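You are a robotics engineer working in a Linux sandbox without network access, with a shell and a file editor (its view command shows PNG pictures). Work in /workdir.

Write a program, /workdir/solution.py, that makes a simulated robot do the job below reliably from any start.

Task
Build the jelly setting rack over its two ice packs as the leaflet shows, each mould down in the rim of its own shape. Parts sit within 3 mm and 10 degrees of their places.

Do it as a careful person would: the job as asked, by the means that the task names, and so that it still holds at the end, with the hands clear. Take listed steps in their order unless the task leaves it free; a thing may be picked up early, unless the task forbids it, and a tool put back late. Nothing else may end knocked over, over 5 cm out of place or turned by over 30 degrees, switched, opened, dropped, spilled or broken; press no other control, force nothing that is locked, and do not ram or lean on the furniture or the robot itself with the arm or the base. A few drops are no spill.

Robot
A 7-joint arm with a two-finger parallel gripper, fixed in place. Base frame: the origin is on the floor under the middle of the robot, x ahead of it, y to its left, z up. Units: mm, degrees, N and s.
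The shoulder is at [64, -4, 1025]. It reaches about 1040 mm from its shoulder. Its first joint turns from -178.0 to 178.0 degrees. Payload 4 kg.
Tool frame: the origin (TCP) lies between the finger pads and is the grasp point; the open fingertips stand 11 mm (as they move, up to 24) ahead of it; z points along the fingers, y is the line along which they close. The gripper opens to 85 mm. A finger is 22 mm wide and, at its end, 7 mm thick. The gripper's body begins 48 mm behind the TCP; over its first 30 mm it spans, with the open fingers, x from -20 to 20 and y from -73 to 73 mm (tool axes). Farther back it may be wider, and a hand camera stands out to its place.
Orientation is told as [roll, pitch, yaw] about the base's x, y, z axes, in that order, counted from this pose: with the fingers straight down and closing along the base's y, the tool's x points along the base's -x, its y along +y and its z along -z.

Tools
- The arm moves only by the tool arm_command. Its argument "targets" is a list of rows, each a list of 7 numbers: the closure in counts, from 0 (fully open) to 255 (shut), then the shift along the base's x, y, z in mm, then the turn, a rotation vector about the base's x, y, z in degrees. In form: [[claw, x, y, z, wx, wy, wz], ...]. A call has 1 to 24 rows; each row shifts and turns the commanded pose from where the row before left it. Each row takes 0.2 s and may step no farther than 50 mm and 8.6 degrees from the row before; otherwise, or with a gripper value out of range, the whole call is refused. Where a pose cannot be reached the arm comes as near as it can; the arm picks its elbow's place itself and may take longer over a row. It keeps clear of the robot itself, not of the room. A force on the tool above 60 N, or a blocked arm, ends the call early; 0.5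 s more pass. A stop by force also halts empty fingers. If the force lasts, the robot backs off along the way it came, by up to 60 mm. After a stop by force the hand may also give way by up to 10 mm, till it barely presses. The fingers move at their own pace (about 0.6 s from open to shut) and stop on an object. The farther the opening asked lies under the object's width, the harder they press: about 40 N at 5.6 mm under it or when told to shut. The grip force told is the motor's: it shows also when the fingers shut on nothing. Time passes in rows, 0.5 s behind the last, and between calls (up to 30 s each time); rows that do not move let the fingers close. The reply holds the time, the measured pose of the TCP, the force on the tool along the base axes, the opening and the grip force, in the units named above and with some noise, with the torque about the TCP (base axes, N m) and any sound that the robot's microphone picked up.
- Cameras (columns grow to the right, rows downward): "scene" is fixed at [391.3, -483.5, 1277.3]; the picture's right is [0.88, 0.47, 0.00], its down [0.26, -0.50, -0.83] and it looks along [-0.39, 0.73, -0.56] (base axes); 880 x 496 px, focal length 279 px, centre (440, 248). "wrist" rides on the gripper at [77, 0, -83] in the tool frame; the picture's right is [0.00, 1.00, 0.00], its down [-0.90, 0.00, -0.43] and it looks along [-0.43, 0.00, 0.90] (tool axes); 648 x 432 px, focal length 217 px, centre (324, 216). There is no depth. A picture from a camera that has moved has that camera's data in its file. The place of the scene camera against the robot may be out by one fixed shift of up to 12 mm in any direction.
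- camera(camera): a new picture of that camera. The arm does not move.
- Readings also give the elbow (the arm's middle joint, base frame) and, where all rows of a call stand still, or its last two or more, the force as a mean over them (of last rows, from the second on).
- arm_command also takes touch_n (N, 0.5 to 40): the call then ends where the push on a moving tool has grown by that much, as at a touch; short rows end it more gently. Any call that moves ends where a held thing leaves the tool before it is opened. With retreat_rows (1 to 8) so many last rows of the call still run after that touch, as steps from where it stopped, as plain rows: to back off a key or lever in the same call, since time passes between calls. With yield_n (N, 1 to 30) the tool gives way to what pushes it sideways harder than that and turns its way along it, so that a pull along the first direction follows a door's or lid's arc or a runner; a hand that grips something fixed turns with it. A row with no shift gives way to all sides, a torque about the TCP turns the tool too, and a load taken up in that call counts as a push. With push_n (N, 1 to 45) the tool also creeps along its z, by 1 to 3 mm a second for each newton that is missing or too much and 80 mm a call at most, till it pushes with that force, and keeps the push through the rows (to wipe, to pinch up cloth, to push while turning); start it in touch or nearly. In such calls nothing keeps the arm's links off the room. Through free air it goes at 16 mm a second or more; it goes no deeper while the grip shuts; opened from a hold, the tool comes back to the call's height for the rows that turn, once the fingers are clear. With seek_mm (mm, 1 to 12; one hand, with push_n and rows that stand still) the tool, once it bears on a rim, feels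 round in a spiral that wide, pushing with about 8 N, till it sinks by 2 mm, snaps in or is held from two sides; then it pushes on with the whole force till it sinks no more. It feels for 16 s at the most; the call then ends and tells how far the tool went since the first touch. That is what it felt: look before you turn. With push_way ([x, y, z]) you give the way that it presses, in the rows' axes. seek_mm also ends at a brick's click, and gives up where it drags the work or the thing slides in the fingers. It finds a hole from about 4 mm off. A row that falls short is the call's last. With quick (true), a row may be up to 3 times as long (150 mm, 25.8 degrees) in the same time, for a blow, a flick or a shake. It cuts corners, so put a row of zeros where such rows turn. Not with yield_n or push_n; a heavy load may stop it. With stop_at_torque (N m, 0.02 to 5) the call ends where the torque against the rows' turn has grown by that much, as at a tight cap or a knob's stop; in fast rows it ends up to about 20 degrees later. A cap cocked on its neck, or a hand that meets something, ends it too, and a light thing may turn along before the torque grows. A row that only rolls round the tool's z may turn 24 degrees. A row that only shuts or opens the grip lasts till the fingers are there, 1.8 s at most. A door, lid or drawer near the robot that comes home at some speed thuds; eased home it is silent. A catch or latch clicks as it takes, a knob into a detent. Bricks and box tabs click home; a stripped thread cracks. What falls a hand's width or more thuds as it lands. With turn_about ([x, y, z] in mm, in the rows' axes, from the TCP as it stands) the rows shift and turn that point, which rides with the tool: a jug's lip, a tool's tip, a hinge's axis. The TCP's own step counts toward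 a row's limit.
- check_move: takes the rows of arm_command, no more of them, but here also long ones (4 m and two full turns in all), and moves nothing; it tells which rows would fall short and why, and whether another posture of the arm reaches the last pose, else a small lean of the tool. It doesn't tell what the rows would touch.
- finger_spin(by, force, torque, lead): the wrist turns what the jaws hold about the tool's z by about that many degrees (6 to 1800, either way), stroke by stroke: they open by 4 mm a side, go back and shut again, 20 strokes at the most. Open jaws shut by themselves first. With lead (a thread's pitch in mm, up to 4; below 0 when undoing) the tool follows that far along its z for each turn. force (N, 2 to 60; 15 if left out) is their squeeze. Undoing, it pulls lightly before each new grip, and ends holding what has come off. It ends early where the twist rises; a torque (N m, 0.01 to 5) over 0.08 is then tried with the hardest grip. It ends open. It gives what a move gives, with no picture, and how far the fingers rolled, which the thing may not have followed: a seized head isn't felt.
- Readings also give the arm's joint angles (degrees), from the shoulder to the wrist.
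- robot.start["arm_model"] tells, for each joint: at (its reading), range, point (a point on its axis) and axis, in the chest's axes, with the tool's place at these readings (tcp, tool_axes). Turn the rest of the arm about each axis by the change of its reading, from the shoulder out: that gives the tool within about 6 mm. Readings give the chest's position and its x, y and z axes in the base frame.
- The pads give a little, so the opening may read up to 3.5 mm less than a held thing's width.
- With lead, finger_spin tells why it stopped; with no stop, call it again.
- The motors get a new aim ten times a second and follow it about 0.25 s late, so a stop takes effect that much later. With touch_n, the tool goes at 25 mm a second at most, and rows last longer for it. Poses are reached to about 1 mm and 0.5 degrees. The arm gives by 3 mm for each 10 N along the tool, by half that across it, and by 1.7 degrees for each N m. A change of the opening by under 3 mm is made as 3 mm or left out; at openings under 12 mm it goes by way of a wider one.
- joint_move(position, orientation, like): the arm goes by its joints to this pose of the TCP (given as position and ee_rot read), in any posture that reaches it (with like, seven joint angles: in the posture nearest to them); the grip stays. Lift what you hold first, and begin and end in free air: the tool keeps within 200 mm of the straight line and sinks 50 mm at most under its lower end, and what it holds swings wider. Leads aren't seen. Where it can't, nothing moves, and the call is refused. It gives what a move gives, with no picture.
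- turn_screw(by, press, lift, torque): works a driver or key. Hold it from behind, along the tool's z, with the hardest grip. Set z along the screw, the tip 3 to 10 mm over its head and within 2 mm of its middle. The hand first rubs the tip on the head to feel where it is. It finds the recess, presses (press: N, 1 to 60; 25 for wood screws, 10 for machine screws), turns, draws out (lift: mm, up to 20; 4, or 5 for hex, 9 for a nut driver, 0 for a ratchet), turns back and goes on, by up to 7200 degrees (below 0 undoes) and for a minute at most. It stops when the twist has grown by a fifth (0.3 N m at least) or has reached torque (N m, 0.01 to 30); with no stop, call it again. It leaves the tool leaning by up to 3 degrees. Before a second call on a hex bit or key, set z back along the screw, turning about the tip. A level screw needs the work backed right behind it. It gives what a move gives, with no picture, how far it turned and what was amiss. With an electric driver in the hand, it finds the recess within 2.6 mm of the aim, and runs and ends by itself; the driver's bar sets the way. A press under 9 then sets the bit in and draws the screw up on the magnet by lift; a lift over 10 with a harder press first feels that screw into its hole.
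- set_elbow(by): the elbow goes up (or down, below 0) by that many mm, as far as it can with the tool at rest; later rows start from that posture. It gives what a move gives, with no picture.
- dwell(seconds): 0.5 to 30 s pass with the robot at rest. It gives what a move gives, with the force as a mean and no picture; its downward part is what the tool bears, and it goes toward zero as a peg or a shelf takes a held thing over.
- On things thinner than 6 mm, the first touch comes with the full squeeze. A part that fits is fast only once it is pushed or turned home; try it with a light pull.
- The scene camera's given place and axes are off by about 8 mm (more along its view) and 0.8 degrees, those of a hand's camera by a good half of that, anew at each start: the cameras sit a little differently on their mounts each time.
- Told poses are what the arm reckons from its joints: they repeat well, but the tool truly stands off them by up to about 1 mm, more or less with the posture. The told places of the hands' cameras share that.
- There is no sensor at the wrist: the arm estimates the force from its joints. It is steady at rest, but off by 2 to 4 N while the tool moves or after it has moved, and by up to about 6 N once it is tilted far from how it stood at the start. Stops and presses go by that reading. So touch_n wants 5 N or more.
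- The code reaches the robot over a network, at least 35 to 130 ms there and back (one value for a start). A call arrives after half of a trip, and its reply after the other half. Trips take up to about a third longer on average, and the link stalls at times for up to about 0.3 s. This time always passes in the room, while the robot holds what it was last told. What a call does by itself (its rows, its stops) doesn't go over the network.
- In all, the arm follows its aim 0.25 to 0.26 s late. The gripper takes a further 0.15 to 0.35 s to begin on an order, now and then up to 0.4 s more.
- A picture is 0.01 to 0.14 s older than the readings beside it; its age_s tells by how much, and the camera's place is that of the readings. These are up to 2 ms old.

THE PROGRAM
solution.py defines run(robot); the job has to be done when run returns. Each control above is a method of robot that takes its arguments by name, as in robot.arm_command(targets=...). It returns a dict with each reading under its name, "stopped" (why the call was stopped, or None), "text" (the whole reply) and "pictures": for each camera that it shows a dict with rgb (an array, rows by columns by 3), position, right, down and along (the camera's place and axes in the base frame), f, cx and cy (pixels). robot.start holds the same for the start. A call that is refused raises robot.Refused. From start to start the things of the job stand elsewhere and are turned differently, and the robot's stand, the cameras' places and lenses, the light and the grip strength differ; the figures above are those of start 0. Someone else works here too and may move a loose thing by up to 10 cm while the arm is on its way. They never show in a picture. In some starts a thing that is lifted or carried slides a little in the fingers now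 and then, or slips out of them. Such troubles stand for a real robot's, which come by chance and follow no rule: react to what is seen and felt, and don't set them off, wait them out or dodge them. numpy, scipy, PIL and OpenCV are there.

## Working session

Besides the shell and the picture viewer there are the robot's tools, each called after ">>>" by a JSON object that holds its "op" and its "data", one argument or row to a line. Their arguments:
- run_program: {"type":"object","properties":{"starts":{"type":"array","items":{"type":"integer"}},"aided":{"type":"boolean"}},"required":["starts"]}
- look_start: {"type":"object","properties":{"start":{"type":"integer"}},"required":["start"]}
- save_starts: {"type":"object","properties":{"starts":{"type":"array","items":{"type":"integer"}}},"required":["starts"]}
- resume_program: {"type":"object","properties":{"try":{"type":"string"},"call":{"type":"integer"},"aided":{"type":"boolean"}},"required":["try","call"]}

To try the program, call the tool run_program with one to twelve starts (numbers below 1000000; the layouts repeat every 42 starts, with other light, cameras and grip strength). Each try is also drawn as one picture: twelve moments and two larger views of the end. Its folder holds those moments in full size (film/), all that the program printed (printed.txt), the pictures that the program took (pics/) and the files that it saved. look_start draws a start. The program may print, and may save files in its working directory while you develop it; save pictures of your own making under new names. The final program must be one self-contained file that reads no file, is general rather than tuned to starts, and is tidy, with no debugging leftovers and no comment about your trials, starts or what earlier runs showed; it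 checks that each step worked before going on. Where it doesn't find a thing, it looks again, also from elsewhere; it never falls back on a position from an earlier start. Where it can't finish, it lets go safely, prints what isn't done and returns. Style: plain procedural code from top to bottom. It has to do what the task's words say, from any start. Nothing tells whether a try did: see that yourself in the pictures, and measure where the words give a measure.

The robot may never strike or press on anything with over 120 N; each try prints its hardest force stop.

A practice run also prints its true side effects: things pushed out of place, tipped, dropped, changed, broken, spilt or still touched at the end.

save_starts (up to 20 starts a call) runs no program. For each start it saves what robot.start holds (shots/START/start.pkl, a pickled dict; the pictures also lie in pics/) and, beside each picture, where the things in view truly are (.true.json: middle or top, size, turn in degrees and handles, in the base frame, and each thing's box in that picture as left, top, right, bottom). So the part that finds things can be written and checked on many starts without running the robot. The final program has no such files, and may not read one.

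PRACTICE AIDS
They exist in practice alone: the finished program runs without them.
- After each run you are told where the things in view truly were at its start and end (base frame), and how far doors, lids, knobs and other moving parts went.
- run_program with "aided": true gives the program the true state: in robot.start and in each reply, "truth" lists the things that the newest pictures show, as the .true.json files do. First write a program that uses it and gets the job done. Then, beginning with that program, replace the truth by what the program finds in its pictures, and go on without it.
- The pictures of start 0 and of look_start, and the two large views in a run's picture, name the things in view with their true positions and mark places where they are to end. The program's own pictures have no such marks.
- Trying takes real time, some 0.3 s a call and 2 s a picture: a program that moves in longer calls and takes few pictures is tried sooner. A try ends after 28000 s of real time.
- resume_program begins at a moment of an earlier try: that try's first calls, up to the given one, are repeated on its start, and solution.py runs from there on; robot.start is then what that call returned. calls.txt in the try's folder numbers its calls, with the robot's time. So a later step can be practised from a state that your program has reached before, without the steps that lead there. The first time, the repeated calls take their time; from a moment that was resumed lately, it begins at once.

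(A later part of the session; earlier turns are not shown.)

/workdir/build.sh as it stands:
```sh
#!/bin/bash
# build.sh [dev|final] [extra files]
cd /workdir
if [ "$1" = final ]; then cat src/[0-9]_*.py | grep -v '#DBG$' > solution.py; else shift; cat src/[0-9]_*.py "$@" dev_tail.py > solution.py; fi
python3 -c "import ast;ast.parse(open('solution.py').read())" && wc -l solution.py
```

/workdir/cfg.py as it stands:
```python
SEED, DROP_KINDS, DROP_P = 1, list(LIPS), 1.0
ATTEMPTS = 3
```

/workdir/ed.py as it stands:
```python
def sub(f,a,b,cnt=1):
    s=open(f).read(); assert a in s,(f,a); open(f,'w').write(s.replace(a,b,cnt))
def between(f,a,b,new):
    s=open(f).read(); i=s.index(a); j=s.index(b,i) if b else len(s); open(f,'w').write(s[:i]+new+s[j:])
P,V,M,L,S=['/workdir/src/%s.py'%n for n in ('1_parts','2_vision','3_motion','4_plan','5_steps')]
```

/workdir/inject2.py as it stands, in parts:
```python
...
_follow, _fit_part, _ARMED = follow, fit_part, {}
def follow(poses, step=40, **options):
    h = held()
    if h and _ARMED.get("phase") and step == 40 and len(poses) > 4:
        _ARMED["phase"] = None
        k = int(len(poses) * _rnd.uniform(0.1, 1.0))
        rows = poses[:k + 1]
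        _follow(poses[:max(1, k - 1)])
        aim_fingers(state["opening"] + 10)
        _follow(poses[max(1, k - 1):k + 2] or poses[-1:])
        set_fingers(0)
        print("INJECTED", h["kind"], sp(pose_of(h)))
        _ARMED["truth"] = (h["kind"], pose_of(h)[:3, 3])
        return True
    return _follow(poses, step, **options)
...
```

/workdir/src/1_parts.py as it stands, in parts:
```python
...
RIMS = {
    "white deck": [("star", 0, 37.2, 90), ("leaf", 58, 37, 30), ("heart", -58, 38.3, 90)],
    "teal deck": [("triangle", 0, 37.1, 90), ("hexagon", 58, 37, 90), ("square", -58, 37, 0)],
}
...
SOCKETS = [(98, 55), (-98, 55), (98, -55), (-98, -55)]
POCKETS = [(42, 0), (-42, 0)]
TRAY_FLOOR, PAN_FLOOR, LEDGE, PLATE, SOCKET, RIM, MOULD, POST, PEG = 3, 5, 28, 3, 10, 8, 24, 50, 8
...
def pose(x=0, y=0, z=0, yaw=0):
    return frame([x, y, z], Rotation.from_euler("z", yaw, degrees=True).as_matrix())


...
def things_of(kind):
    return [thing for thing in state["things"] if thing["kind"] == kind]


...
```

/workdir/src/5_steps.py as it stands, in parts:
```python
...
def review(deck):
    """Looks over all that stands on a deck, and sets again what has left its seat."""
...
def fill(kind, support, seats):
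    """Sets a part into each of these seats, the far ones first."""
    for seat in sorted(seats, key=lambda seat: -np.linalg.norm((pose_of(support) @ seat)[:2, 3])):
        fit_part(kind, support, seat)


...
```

>>> {"op": "run_program", "data": {
  "starts": [50,54,55,56],
  "aided": true
}}

```text
start 50: the program ran to its end; ended at 1998 s after 1093 calls; force stops 0; side effects: none; picture: runs/017_start50/film.png
truly, at the start (base frame, mm): ice pan middle [712.0, 272.0, 759.0], turned -79.0 degrees; flat ice pack middle [516.0, 369.0, 753.0], turned -85.0 degrees; flat ice pack middle [522.0, 294.0, 753.0], turned -85.0 degrees; mould deck middle [587.0, 612.0, 761.0], turned -93.0 degrees; deep heart mould middle [623.0, 13.0, 755.0], turned -86.0 degrees; deep heart mould middle [548.0, 8.0, 755.0], turned -86.0 degrees; deep star mould middle [559.0, -142.0, 755.0], turned -86.0 degrees; deep star mould middle [699.0, 18.0, 755.0], turned -86.0 degrees; deep leaf mould middle [707.0, -132.0, 755.0], turned -86.0 degrees; deep leaf mould middle [632.0, -137.0, 755.0], turned -86.0 degrees; mould deck middle [743.0, 604.0, 761.0], turned -93.0 degrees; deep square mould middle [777.0, -52.0, 755.0], turned -86.0 degrees; deep square mould middle [702.0, -57.0, 755.0], turned -86.0 degrees; deep triangle mould middle [557.0, -66.0, 755.0], turned -86.0 degrees; deep triangle mould middle [776.0, 24.0, 755.0], turned -86.0 degrees; deep hexagon mould middle [627.0, -62.0, 755.0], turned -86.0 degrees
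truly, at the end (base frame, mm): ice pan middle [712.0, 272.0, 759.0], turned -79.0 degrees; mould deck middle [712.0, 273.0, 786.0], turned -79.0 degrees; deep heart mould middle [686.0, 208.0, 783.0], turned 101.0 degrees; deep star mould middle [676.0, 268.0, 783.0], turned -43.0 degrees; deep leaf mould middle [707.0, -14.0, 758.0], turned -34.0 degrees; mould deck middle [712.0, 273.0, 846.0], turned -79.0 degrees; deep square mould middle [737.0, 337.0, 843.0], turned -168.0 degrees; deep square mould middle [687.0, 209.0, 843.0], turned -74.0 degrees; deep triangle mould middle [753.0, 281.0, 843.0], turned -78.0 degrees; deep triangle mould middle [854.0, 203.0, 752.0], turned -37.0 degrees; deep hexagon mould middle [603.0, 222.0, 760.0], turned 137.0 degrees; deep hexagon mould middle [761.0, 223.0, 843.0], turned -78.0 degrees; rack leg middle [677.0, 165.0, 803.0], turned -75.0 degrees; rack leg middle [785.0, 187.0, 803.0], turned -104.0 degrees; rack leg middle [639.0, 358.0, 803.0], turned -74.0 degrees; rack leg middle [747.0, 379.0, 803.0], turned -75.0 degrees
Setback: the hand was stopped on its way.
The star has slipped out of the fingers.
Setback: the hand was stopped on its way.
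The star has slipped out of the fingers.
Setback: the star does not come to rest.
Setback: the star does not come to rest.
Setback: the hand was stopped on its way.
The leaf has slipped out of the fingers.
Setback: the hand was stopped on its way.
The leaf has slipped out of the fingers.
Setback: the leaf can't be found.
Setback: the leaf can't be found.
Setback: the hand was stopped on its way.
The heart has slipped out of the fingers.
Setback: the heart can't be found.
Setback: the heart can't be found.
Setback: the hand was stopped on its way.
The heart has slipped out of the fingers.
Setback: the heart does not sit in its place.
Setback: the hand was stopped on its way.
The triangle has slipped out of the fingers.
Setback: no grip suits the triangle.
Setback: no grip suits the triangle.
Setback: no grip suits the triangle.
Setback: the hand was stopped on its way.
The hexagon has slipped out of the fingers.
Setback: the hand was stopped on its way.
The hexagon has slipped out of the fingers.
Setback: the hexagon can't be found.
Setback: the hexagon can't be found.
Setback: the fingers came down on something at the square.
Setback: the hand was stopped on its way.
The square has slipped out of the fingers.
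Setback: the hand was stopped on its way.
The square has slipped out of the fingers.
The rack is built.

start 54: the program ran to its end; ended at 1774 s after 917 calls; force stops 0; side effects: none; picture: runs/017_start54/film.png
truly, at the start (base frame, mm): ice pan middle [597.0, 325.0, 759.0], turned -91.0 degrees; flat ice pack middle [413.0, 419.0, 753.0], turned -88.0 degrees; flat ice pack middle [416.0, 343.0, 753.0], turned -88.0 degrees; mould deck middle [491.0, 671.0, 761.0], turned -91.0 degrees; deep heart mould middle [528.0, 88.0, 755.0], turned -93.0 degrees; deep heart mould middle [453.0, 92.0, 755.0], turned -93.0 degrees; deep star mould middle [446.0, -58.0, 755.0], turned -93.0 degrees; deep star mould middle [603.0, 84.0, 755.0], turned -93.0 degrees; deep leaf mould middle [594.0, -66.0, 755.0], turned -93.0 degrees; deep leaf mould middle [519.0, -62.0, 755.0], turned -93.0 degrees; mould deck middle [647.0, 668.0, 761.0], turned -91.0 degrees; deep square mould middle [673.0, 6.0, 755.0], turned -93.0 degrees; deep square mould middle [598.0, 9.0, 755.0], turned -93.0 degrees; deep triangle mould middle [452.0, 17.0, 755.0], turned -93.0 degrees; deep triangle mould middle [681.0, 80.0, 755.0], turned -93.0 degrees; deep hexagon mould middle [523.0, 13.0, 755.0], turned -93.0 degrees
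truly, at the end (base frame, mm): ice pan middle [598.0, 326.0, 759.0], turned -91.0 degrees; mould deck middle [599.0, 326.0, 786.0], turned -91.0 degrees; deep heart mould middle [559.0, 266.0, 789.0], turned 90.0 degrees; deep star mould middle [562.0, 326.0, 783.0], turned 161.0 degrees; mould deck middle [599.0, 326.0, 846.0], turned -91.0 degrees; deep square mould middle [561.0, 269.0, 843.0], turned -91.0 degrees; deep square mould middle [638.0, 384.0, 843.0], turned -91.0 degrees; deep triangle mould middle [641.0, 325.0, 843.0], turned -91.0 degrees; deep triangle mould middle [566.0, 323.0, 847.0], turned 92.0 degrees; deep hexagon mould middle [629.0, 169.0, 759.0], turned -33.0 degrees; deep hexagon mould middle [556.0, 399.0, 851.0], turned 122.0 degrees; rack leg middle [653.0, 228.0, 803.0], turned -89.0 degrees; rack leg middle [543.0, 229.0, 803.0], turned -89.0 degrees; rack leg middle [656.0, 424.0, 803.0], turned -89.0 degrees; rack leg middle [546.0, 425.0, 803.0], turned -89.0 degrees; ice tray middle [416.0, 330.0, 748.0], turned -88.0 degrees
Setback: the hand was stopped on its way.
The star has slipped out of the fingers.
Setback: the hand was stopped on its way.
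The star has slipped out of the fingers.
Setback: the hand was stopped on its way.
The leaf has slipped out of the fingers.
Setback: the hand was stopped on its way.
The leaf has slipped out of the fingers.
Setback: the leaf can't be found.
Setback: the leaf can't be found.
Setback: the hand was stopped on its way.
The heart has slipped out of the fingers.
Setback: the hand was stopped on its way.
The heart has slipped out of the fingers.
Setback: the hand was stopped on its way.
Setback: the heart does not sit in its place.
Setback: the hand was stopped on its way.
The triangle has slipped out of the fingers.
Setback: the hand was stopped on its way.
The triangle has slipped out of the fingers.
Setback: no grip suits the triangle.
Setback: no grip suits the triangle.
Setback: the hand was stopped on its way.
The hexagon has slipped out of the fingers.
Setback: the hexagon can't be found.
Setback: the hexagon can't be found.
Setback: the hand was stopped on its way.
The hexagon has slipped out of the fingers.
Setback: the hexagon can't be found.
Setback: the hexagon can't be found.
Setback: the hand was stopped on its way.
The square has slipped out of the fingers.
Setback: the hand was stopped on its way.
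The square has slipped out of the fingers.
The rack is built.

start 55: the program ran to its end; ended at 1788 s after 952 calls; force stops 0; side effects: none; picture: runs/017_start55/film.png
truly, at the start (base frame, mm): ice pan middle [627.0, 175.0, 759.0], turned -77.0 degrees; flat ice pack middle [439.0, 261.0, 753.0], turned -87.0 degrees; flat ice pack middle [443.0, 185.0, 753.0], turned -87.0 degrees; mould deck middle [459.0, 505.0, 761.0], turned -93.0 degrees; deep heart mould middle [521.0, -91.0, 755.0], turned -89.0 degrees; deep heart mould middle [446.0, -92.0, 755.0], turned -89.0 degrees; deep star mould middle [450.0, -242.0, 755.0], turned -89.0 degrees; deep star mould middle [596.0, -89.0, 755.0], turned -89.0 degrees; deep leaf mould middle [598.0, -239.0, 755.0], turned -89.0 degrees; deep leaf mould middle [523.0, -241.0, 755.0], turned -89.0 degrees; mould deck middle [614.0, 496.0, 761.0], turned -93.0 degrees; deep square mould middle [671.0, -162.0, 755.0], turned -89.0 degrees; deep square mould middle [596.0, -164.0, 755.0], turned -89.0 degrees; deep triangle mould middle [451.0, -167.0, 755.0], turned -89.0 degrees; deep triangle mould middle [674.0, -87.0, 755.0], turned -89.0 degrees; deep hexagon mould middle [521.0, -166.0, 755.0], turned -89.0 degrees
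truly, at the end (base frame, mm): ice pan middle [627.0, 175.0, 759.0], turned -77.0 degrees; mould deck middle [628.0, 175.0, 786.0], turned -77.0 degrees; deep heart mould middle [572.0, 18.0, 757.0], turned -33.0 degrees; deep star mould middle [591.0, 165.0, 783.0], turned 173.0 degrees; deep leaf mould middle [579.0, 223.0, 783.0], turned -77.0 degrees; mould deck middle [629.0, 175.0, 846.0], turned -77.0 degrees; deep square mould middle [605.0, 110.0, 843.0], turned -77.0 degrees; deep square mould middle [652.0, 241.0, 843.0], turned -77.0 degrees; deep triangle mould middle [597.0, 164.0, 843.0], turned -137.0 degrees; deep triangle mould middle [731.0, 7.0, 752.0], turned -157.0 degrees; deep hexagon mould middle [488.0, 74.0, 767.0], turned -69.0 degrees; deep hexagon mould middle [678.0, 127.0, 843.0], turned -77.0 degrees; rack leg middle [597.0, 67.0, 803.0], turned -75.0 degrees; rack leg middle [553.0, 258.0, 803.0], turned -75.0 degrees; rack leg middle [660.0, 282.0, 803.0], turned -75.0 degrees; rack leg middle [704.0, 92.0, 803.0], turned -75.0 degrees
Setback: the hand was stopped on its way.
The star has slipped out of the fingers.
Setback: the hand was stopped on its way.
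The star has slipped out of the fingers.
Setback: the hand was stopped on its way.
The leaf has slipped out of the fingers.
Setback: the hand was stopped on its way.
The leaf has slipped out of the fingers.
Setback: the hand was stopped on its way.
The heart has slipped out of the fingers.
Setback: the hand was stopped on its way.
The heart has slipped out of the fingers.
Setback: the heart can't be found.
Setback: the heart can't be found.
Setback: the hand was stopped on its way.
The triangle has slipped out of the fingers.
Setback: the triangle does not come to rest.
Setback: the triangle can't be found.
Setback: the hand was stopped on its way.
The triangle has slipped out of the fingers.
Setback: the hand was stopped on its way.
The hexagon has slipped out of the fingers.
Setback: the hand was stopped on its way.
The hexagon has slipped out of the fingers.
Setback: the hexagon can't be found.
Setback: the hexagon can't be found.
Setback: the hand was stopped on its way.
The square has slipped out of the fingers.
Setback: the hand was stopped on its way.
The square has slipped out of the fingers.
The rack is built.

start 56: the program ran to its end; ended at 1811 s after 956 calls; force stops 0; side effects: none; picture: runs/017_start56/film.png
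truly, at the start (base frame, mm): ice pan middle [622.0, 235.0, 759.0], turned -109.0 degrees; flat ice pack middle [423.0, 310.0, 753.0], turned -89.0 degrees; flat ice pack middle [425.0, 234.0, 753.0], turned -89.0 degrees; mould deck middle [488.0, 565.0, 761.0], turned -90.0 degrees; deep heart mould middle [528.0, -17.0, 755.0], turned -94.0 degrees; deep heart mould middle [453.0, -12.0, 755.0], turned -94.0 degrees; deep star mould middle [443.0, -162.0, 755.0], turned -94.0 degrees; deep star mould middle [603.0, -23.0, 755.0], turned -94.0 degrees; deep leaf mould middle [591.0, -172.0, 755.0], turned -94.0 degrees; deep leaf mould middle [516.0, -167.0, 755.0], turned -94.0 degrees; mould deck middle [644.0, 565.0, 761.0], turned -90.0 degrees; deep square mould middle [671.0, -102.0, 755.0], turned -94.0 degrees; deep square mould middle [596.0, -97.0, 755.0], turned -94.0 degrees; deep triangle mould middle [451.0, -87.0, 755.0], turned -94.0 degrees; deep triangle mould middle [680.0, -28.0, 755.0], turned -94.0 degrees; deep hexagon mould middle [521.0, -92.0, 755.0], turned -94.0 degrees
truly, at the end (base frame, mm): ice pan middle [622.0, 235.0, 759.0], turned -109.0 degrees; mould deck middle [623.0, 235.0, 786.0], turned -109.0 degrees; deep heart mould middle [569.0, 192.0, 783.0], turned 71.0 degrees; deep star mould middle [589.0, 248.0, 783.0], turned -73.0 degrees; deep leaf mould middle [581.0, 68.0, 752.0], turned 50.0 degrees; deep leaf mould middle [606.0, 302.0, 783.0], turned -108.0 degrees; mould deck middle [623.0, 235.0, 846.0], turned -108.0 degrees; deep square mould middle [678.0, 278.0, 843.0], turned -109.0 degrees; deep square mould middle [747.0, 97.0, 759.0], turned 162.0 degrees; deep triangle mould middle [592.0, 249.0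, 843.0], turned -49.0 degrees; deep triangle mould middle [663.0, 222.0, 843.0], turned -108.0 degrees; deep hexagon mould middle [606.0, 301.0, 843.0], turned -108.0 degrees; deep hexagon mould middle [640.0, 168.0, 843.0], turned -107.0 degrees; rack leg middle [539.0, 159.0, 803.0], turned -77.0 degrees; rack leg middle [602.0, 345.0, 803.0], turned -77.0 degrees; rack leg middle [643.0, 124.0, 803.0], turned -77.0 degrees
Setback: the hand was stopped on its way.
The star has slipped out of the fingers.
Setback: the hand was stopped on its way.
The star has slipped out of the fingers.
Setback: the hand was stopped on its way.
The leaf has slipped out of the fingers.
Setback: the hand was stopped on its way.
The leaf has slipped out of the fingers.
Setback: the leaf can't be found.
Setback: the leaf can't be found.
Setback: the hand was stopped on its way.
The heart has slipped out of the fingers.
Setback: the heart can't be found.
Setback: the heart can't be found.
Setback: the hand was stopped on its way.
The heart has slipped out of the fingers.
Setback: the star can't be found.
Setback: the star can't be found.
Setback: the star can't be found.
Setback: the hand was stopped on its way.
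The triangle has slipped out of the fingers.
Setback: the hand was stopped on its way.
The triangle has slipped out of the fingers.
Setback: the hand was stopped on its way.
The hexagon has slipped out of the fingers.
Setback: the hand was stopped on its way.
The square has slipped out of the fingers.
Setback: the fingers came down on something at the square.
Setback: the fingers came down on something at the square.
Setback: the fingers came down on something at the square.
Setback: the hand was stopped on its way.
The square has slipped out of the fingers.
The rack is built.
```

```bash
cd /workdir; for s in 50 54 55 56; do echo == $s; grep -E "INJECTED|LANDED|SEARCH|GAVE UP|Setback" runs/017_start$s/log.txt | grep -v "stopped on its way" | sed 's/\.0,/,/g; s/\.0\]/]/g' | cut -c1-170; done
```

```text
== 50
INJECTED star (724.5 156.8 800.5 y-30.2 t0.3)
  SEARCH star (738.2 114.8 740.3 y49.5 t0.0) q 0.96
LANDED star [724. 157. 801.] [([559, -142, 755], 0), ([740, 114, 752], 0)]
INJECTED star (675.2 264.6 824.9 y118.9 t0.1)
  SEARCH star (686.0 261.9 784.2 y38.5 t14.4) q 0.97
LANDED star [675. 265. 825.] [([750, 278, 783], 0), ([683, 259, 790], 26)]
  SEARCH star (684.2 262.1 784.1 y40.3 t13.5) q 0.97
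  SEARCH star (686.4 255.8 778.6 y40.5 t0.0) q 0.96
Setback: the star does not come to rest.
  SEARCH star (685.6 255.9 787.9 y37.8 t1.6) q 0.96
  SEARCH star (686.4 256.0 778.4 y41.3 t0.0) q 0.97
Setback: the star does not come to rest.
GAVE UP the star could not be put in its place
INJECTED leaf (690.6 29.7 788.6 y129.2 t0.3)
  SEARCH leaf (686.0 0.4 742.6 y133.3 t0.0) q 0.97
LANDED leaf [691.  30. 789.] [([707, -132, 755], 0), ([686, 0, 755], 0)]
INJECTED leaf (689.8 39.3 788.8 y126.9 t0.4)
LANDED leaf [690.  39. 789.] [([707, -14, 758], 86), ([759, 222, 783], 0)]
Setback: the leaf can't be found.
Setback: the leaf can't be found.
GAVE UP the leaf could not be put in its place
INJECTED heart (718.5 282.0 825.3 y10.5 t0.3)
LANDED heart [718. 282. 825.] [([696, 236, 788], 63), ([548, 8, 755], 0)]
Setback: the heart can't be found.
Setback: the heart can't be found.
GAVE UP the heart could not be put in its place
INJECTED heart (667.0 180.1 800.5 y165.7 t0.1)
  SEARCH heart (626.9 162.2 740.3 y81.3 t0.0) q 0.97
LANDED heart [667. 180. 801.] [([696, 236, 788], 63), ([627, 161, 752], 0)]
Setback: the heart does not sit in its place.
  SEARCH heart (682.7 207.0 775.9 y-164.2 t7.3) q 0.85
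INJECTED triangle (756.6 195.8 885.7 y9.2 t0.2)
  SEARCH triangle (851.5 199.4 739.7 y52.6 t0.0) q 0.90
LANDED triangle [757. 196. 886.] [([557, -66, 755], 0), ([854, 203, 752], 0)]
Setback: no grip suits the triangle.
Setback: no grip suits the triangle.
Setback: no grip suits the triangle.
GAVE UP the triangle could not be put in its place
INJECTED hexagon (759.6 222.9 874.7 y11.5 t0.2)
  SEARCH hexagon (753.7 180.4 831.0 y11.7 t0.0) q 0.97
LANDED hexagon [760. 223. 875.] [([627, -62, 755], 0)]
INJECTED hexagon (655.8 239.9 861.3 y11.1 t0.2)
LANDED hexagon [656. 240. 861.] [([603, 222, 760], 153)]
Setback: the hexagon can't be found.
Setback: the hexagon can't be found.
GAVE UP the hexagon could not be put in its place
Setback: the fingers came down on something at the square.
  SEARCH square (701.9 -56.8 743.1 y3.8 t0.0) q 0.97
INJECTED square (751.2 199.0 885.4 y9.3 t0.4)
  SEARCH square (731.1 132.2 739.7 y-1.4 t0.0) q 0.95
LANDED square [751. 199. 885.] [([731, 132, 752], 0), ([702, -57, 755], 0)]
INJECTED square (687.4 209.9 886.0 y11.3 t0.2)
  SEARCH square (690.8 201.9 836.7 y17.2 t0.0) q 0.94
LANDED square [687. 210. 886.] [([737, 337, 843], 0), ([690, 205, 847], 17)]
== 54
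INJECTED star (619.3 219.1 800.7 y-41.5 t0.1)
  SEARCH star (670.8 190.6 739.9 y58.9 t0.0) q 0.95
LANDED star [619. 219. 801.] [([446, -58, 755], 0), ([670, 190, 752], 0)]
INJECTED star (634.1 234.6 826.1 y75.3 t0.1)
  SEARCH star (674.3 183.3 740.5 y-1.4 t0.0) q 0.97
LANDED star [634. 235. 826.] [([637, 326, 783], 0), ([673, 183, 752], 0)]
INJECTED leaf (614.5 211.9 801.4 y120.5 t0.3)
  SEARCH leaf (593.2 182.3 739.9 y161.5 t0.0) q 0.90
LANDED leaf [615. 212. 801.] [([594, -66, 755], 0), ([594, 183, 752], 0)]
INJECTED leaf (569.7 328.8 826.0 y131.1 t0.2)
LANDED leaf [570. 329. 826.] [([635, 267, 783], 0), ([574, 290, 791], 56)]
Setback: the leaf can't be found.
Setback: the leaf can't be found.
GAVE UP the leaf could not be put in its place
INJECTED heart (484.1 140.0 788.4 y-0.6 t0.4)
  SEARCH heart (463.1 106.0 744.1 y2.4 t0.0) q 0.97
LANDED heart [484. 140. 788.] [([528, 88, 755], 0), ([462, 107, 755], 0)]
INJECTED heart (477.3 129.8 788.8 y28.6 t0.1)
  SEARCH heart (472.3 116.7 743.4 y24.4 t0.0) q 0.97
LANDED heart [477. 130. 789.] [([636, 383, 783], 0), ([472, 117, 755], 0)]
  SEARCH heart (538.2 95.8 743.6 y33.6 t0.0) q 0.96
Setback: the heart does not sit in its place.
GAVE UP the heart could not be put in its place
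INJECTED triangle (654.1 216.1 860.2 y-1.7 t0.1)
  SEARCH triangle (748.1 250.0 739.6 y92.1 t0.0) q 0.95
LANDED triangle [654. 216. 860.] [([452, 17, 755], 0), ([744, 248, 752], 0)]
INJECTED triangle (562.5 327.0 885.6 y58.6 t0.3)
  SEARCH triangle (573.4 322.3 839.5 y64.9 t0.0) q 0.97
LANDED triangle [562. 327. 886.] [([641, 325, 843], 0), ([566, 323, 848], 19)]
Setback: no grip suits the triangle.
  SEARCH triangle (573.1 322.2 840.3 y63.1 t0.0) q 0.97
Setback: no grip suits the triangle.
GAVE UP the triangle could not be put in its place
INJECTED hexagon (601.6 191.0 861.0 y0.0 t0.0)
LANDED hexagon [602. 191. 861.] [([629, 169, 759], 86)]
Setback: the hexagon can't be found.
Setback: the hexagon can't be found.
GAVE UP the hexagon could not be put in its place
INJECTED hexagon (563.5 383.9 886.8 y58.9 t0.1)
LANDED hexagon [564. 384. 887.] [([629, 169, 759], 86)]
Setback: the hexagon can't be found.
Setback: the hexagon can't be found.
GAVE UP the hexagon could not be put in its place
INJECTED square (627.3 297.1 886.5 y89.8 t0.1)
  SEARCH square (622.5 249.0 839.4 y0.5 t0.0) q 0.95
LANDED square [627. 297. 887.] [([673, 6, 755], 0), ([623, 250, 851], 0)]
INJECTED square (560.7 267.8 885.7 y88.8 t0.1)
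  SEARCH square (580.5 218.1 830.6 y1.4 t0.0) q 0.93
LANDED square [561. 268. 886.] [([581, 219, 843], 0), ([638, 384, 843], 0)]
== 55
INJECTED star (629.5 46.2 800.7 y7.8 t0.3)
  SEARCH star (628.3 22.3 740.2 y66.3 t0.0) q 0.97
LANDED star [630.  46. 801.] [([450, -242, 755], 0), ([630, 23, 752], 0)]
INJECTED star (592.4 165.1 825.6 y-23.3 t0.2)
  SEARCH star (591.2 165.2 771.5 y47.3 t0.0) q 0.97
LANDED star [592. 165. 826.] [([666, 184, 783], 0), ([591, 165, 783], 0)]
INJECTED leaf (676.3 125.5 824.7 y132.4 t0.1)
  SEARCH leaf (677.9 125.3 771.3 y129.4 t0.0) q 0.96
LANDED leaf [676. 126. 825.] [([598, -239, 755], 0), ([678, 126, 783], 0)]
INJECTED leaf (583.0 136.4 816.8 y130.9 t0.2)
  SEARCH leaf (582.5 65.4 778.2 y132.7 t0.0) q 0.97
LANDED leaf [583. 136. 817.] [([582, 66, 790], 0), ([678, 126, 783], 0)]
INJECTED heart (491.6 -22.7 788.9 y6.5 t0.3)
  SEARCH heart (468.3 -65.6 743.9 y-0.7 t0.4) q 0.94
LANDED heart [492. -23. 789.] [([521, -91, 755], 0), ([467, -64, 755], 0)]
INJECTED heart (560.9 -10.0 789.0 y81.6 t0.2)
LANDED heart [561. -10. 789.] [([572, 18, 757], 86), ([652, 239, 783], 0)]
Setback: the heart can't be found.
Setback: the heart can't be found.
GAVE UP the heart could not be put in its place
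INJECTED triangle (668.2 99.7 885.7 y9.8 t0.1)
  SEARCH triangle (449.7 -170.3 771.4 y-0.2 t13.6) q 0.59
LANDED triangle [668. 100. 886.] [([457, -171, 755], 0), ([731, 7, 752], 180)]
Setback: the triangle does not come to rest.
Setback: the triangle can't be found.
GAVE UP the triangle could not be put in its place
  SEARCH triangle (452.4 -172.8 743.3 y1.3 t0.0) q 0.98
INJECTED triangle (517.4 -14.8 817.6 y-18.6 t0.1)
  SEARCH triangle (490.9 -76.9 743.5 y104.7 t0.0) q 0.97
LANDED triangle [517. -15. 818.] [([495, -77, 755], 0), ([731, 7, 752], 180)]
INJECTED hexagon (544.6 -156.3 793.1 y2.5 t0.2)
  SEARCH hexagon (533.4 -178.1 743.3 y1.3 t0.6) q 0.98
LANDED hexagon [ 545. -156.  793.] [([533, -177, 755], 0)]
INJECTED hexagon (566.5 108.7 875.8 y11.3 t0.3)
LANDED hexagon [566. 109. 876.] [([488, 74, 767], 124)]
Setback: the hexagon can't be found.
Setback: the hexagon can't be found.
GAVE UP the hexagon could not be put in its place
INJECTED square (676.2 -122.7 795.0 y2.7 t0.4)
  SEARCH square (679.4 -177.7 743.1 y88.2 t0.0) q 0.98
LANDED square [ 676. -123.  795.] [([679, -177, 755], 0), ([607, -179, 755], 0)]
INJECTED square (626.6 31.3 860.4 y98.2 t0.5)
  SEARCH square (666.7 43.5 740.0 y10.4 t0.0) q 0.96
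LANDED square [627.  31. 860.] [([666, 45, 752], 0), ([652, 240, 843], 0)]
== 56
INJECTED star (637.5 141.1 825.7 y58.7 t0.2)
  SEARCH star (576.7 102.1 740.0 y19.3 t0.0) q 0.97
LANDED star [638. 141. 826.] [([443, -162, 755], 0), ([577, 104, 752], 0)]
INJECTED star (582.6 178.4 826.2 y-19.8 t0.2)
  SEARCH star (586.2 158.0 770.3 y64.9 t0.0) q 0.95
LANDED star [583. 178. 826.] [([659, 222, 783], 0), ([588, 159, 783], 0)]
INJECTED leaf (532.9 -79.3 788.6 y114.6 t0.1)
  SEARCH leaf (523.4 -134.5 743.1 y124.8 t0.0) q 0.97
LANDED leaf [533. -79. 789.] [([591, -172, 755], 0), ([524, -135, 755], 0)]
INJECTED leaf (634.9 140.5 825.9 y102.7 t0.4)
LANDED leaf [635. 140. 826.] [([581, 68, 752], 180), ([607, 302, 783], 0)]
Setback: the leaf can't be found.
Setback: the leaf can't be found.
GAVE UP the leaf could not be put in its place
INJECTED heart (677.4 277.9 825.7 y-19.0 t0.4)
LANDED heart [677. 278. 826.] [([528, -17, 755], 0), ([658, 222, 800], 89)]
Setback: the heart can't be found.
Setback: the heart can't be found.
GAVE UP the heart could not be put in its place
INJECTED heart (556.7 132.4 801.1 y113.3 t0.3)
  SEARCH heart (525.7 97.2 739.8 y53.2 t0.0) q 0.94
LANDED heart [557. 132. 801.] [([525, 96, 752], 0), ([658, 222, 800], 89)]
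Setback: the star can't be found.
Setback: the star can't be found.
Setback: the star can't be found.
GAVE UP the star could not be put in its place
INJECTED triangle (669.0 55.8 859.6 y111.7 t0.2)
  SEARCH triangle (669.8 -6.4 742.7 y112.5 t0.1) q 0.98
LANDED triangle [669.  56. 860.] [([451, -87, 755], 0), ([675, -7, 755], 0)]
INJECTED triangle (500.3 40.5 812.3 y16.4 t0.2)
  SEARCH triangle (479.3 -9.9 743.2 y9.3 t0.0) q 0.97
LANDED triangle [500.  40. 812.] [([484, -9, 755], 0), ([663, 222, 843], 0)]
INJECTED hexagon (619.5 186.5 885.8 y-15.4 t0.1)
  SEARCH hexagon (618.4 131.2 834.2 y46.9 t3.6) q 0.96
LANDED hexagon [619. 187. 886.] [([522, -88, 755], 0)]
INJECTED square (647.4 141.2 877.0 y77.8 t0.2)
  SEARCH square (741.4 45.0 739.9 y-0.5 t0.0) q 0.96
LANDED square [647. 141. 877.] [([673, -114, 755], 0), ([742, 45, 752], 0)]
Setback: the fingers came down on something at the square.
  SEARCH square (741.3 45.2 739.9 y-0.5 t0.0) q 0.97
Setback: the fingers came down on something at the square.
  SEARCH square (741.3 45.3 739.8 y-0.5 t0.0) q 0.97
Setback: the fingers came down on something at the square.
  SEARCH square (741.4 45.2 740.0 y-0.4 t0.0) q 0.97
INJECTED square (634.3 136.4 876.5 y-12.8 t0.2)
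GAVE UP the square could not be put in its place
```

```bash
cd /workdir && cat > inject3.py <<'E'


# ---- test only: short runs with the heavy parts
def build():
    (pan,), (white,), (teal,) = (things_of(kind) for kind in ("pan", "white deck", "teal deck"))
    fill("pack", pan, [pose(x, y, PAN_FLOOR) for x, y in POCKETS])
    fill("white deck", pan, [pose(z=LEDGE)])
    fill("post", white, [pose(x, y, SOCKET) for x, y in SOCKETS])
    review(white)
    fill("teal deck", white, [pose(z=SOCKET + POST)])
E
python3 - <<'E'
from ed import *
sub('inject2.py','''    if h and _ARMED.get("phase") and step == 40 and len(poses) > 4:
''','''    if h and _ARMED.get("phase") and step == 40 and len(poses) > 4 and (h["kind"] not in RIMS or _rnd.random() < 0.6):
''')
E
echo 'SEED, DROP_KINDS, DROP_P, ATTEMPTS = 2, ["pack", "white deck", "teal deck"], 1.0, 4' > cfg.py; ./build.sh dev cfg.py inject2.py inject3.py
```

```text
1412 solution.py
```

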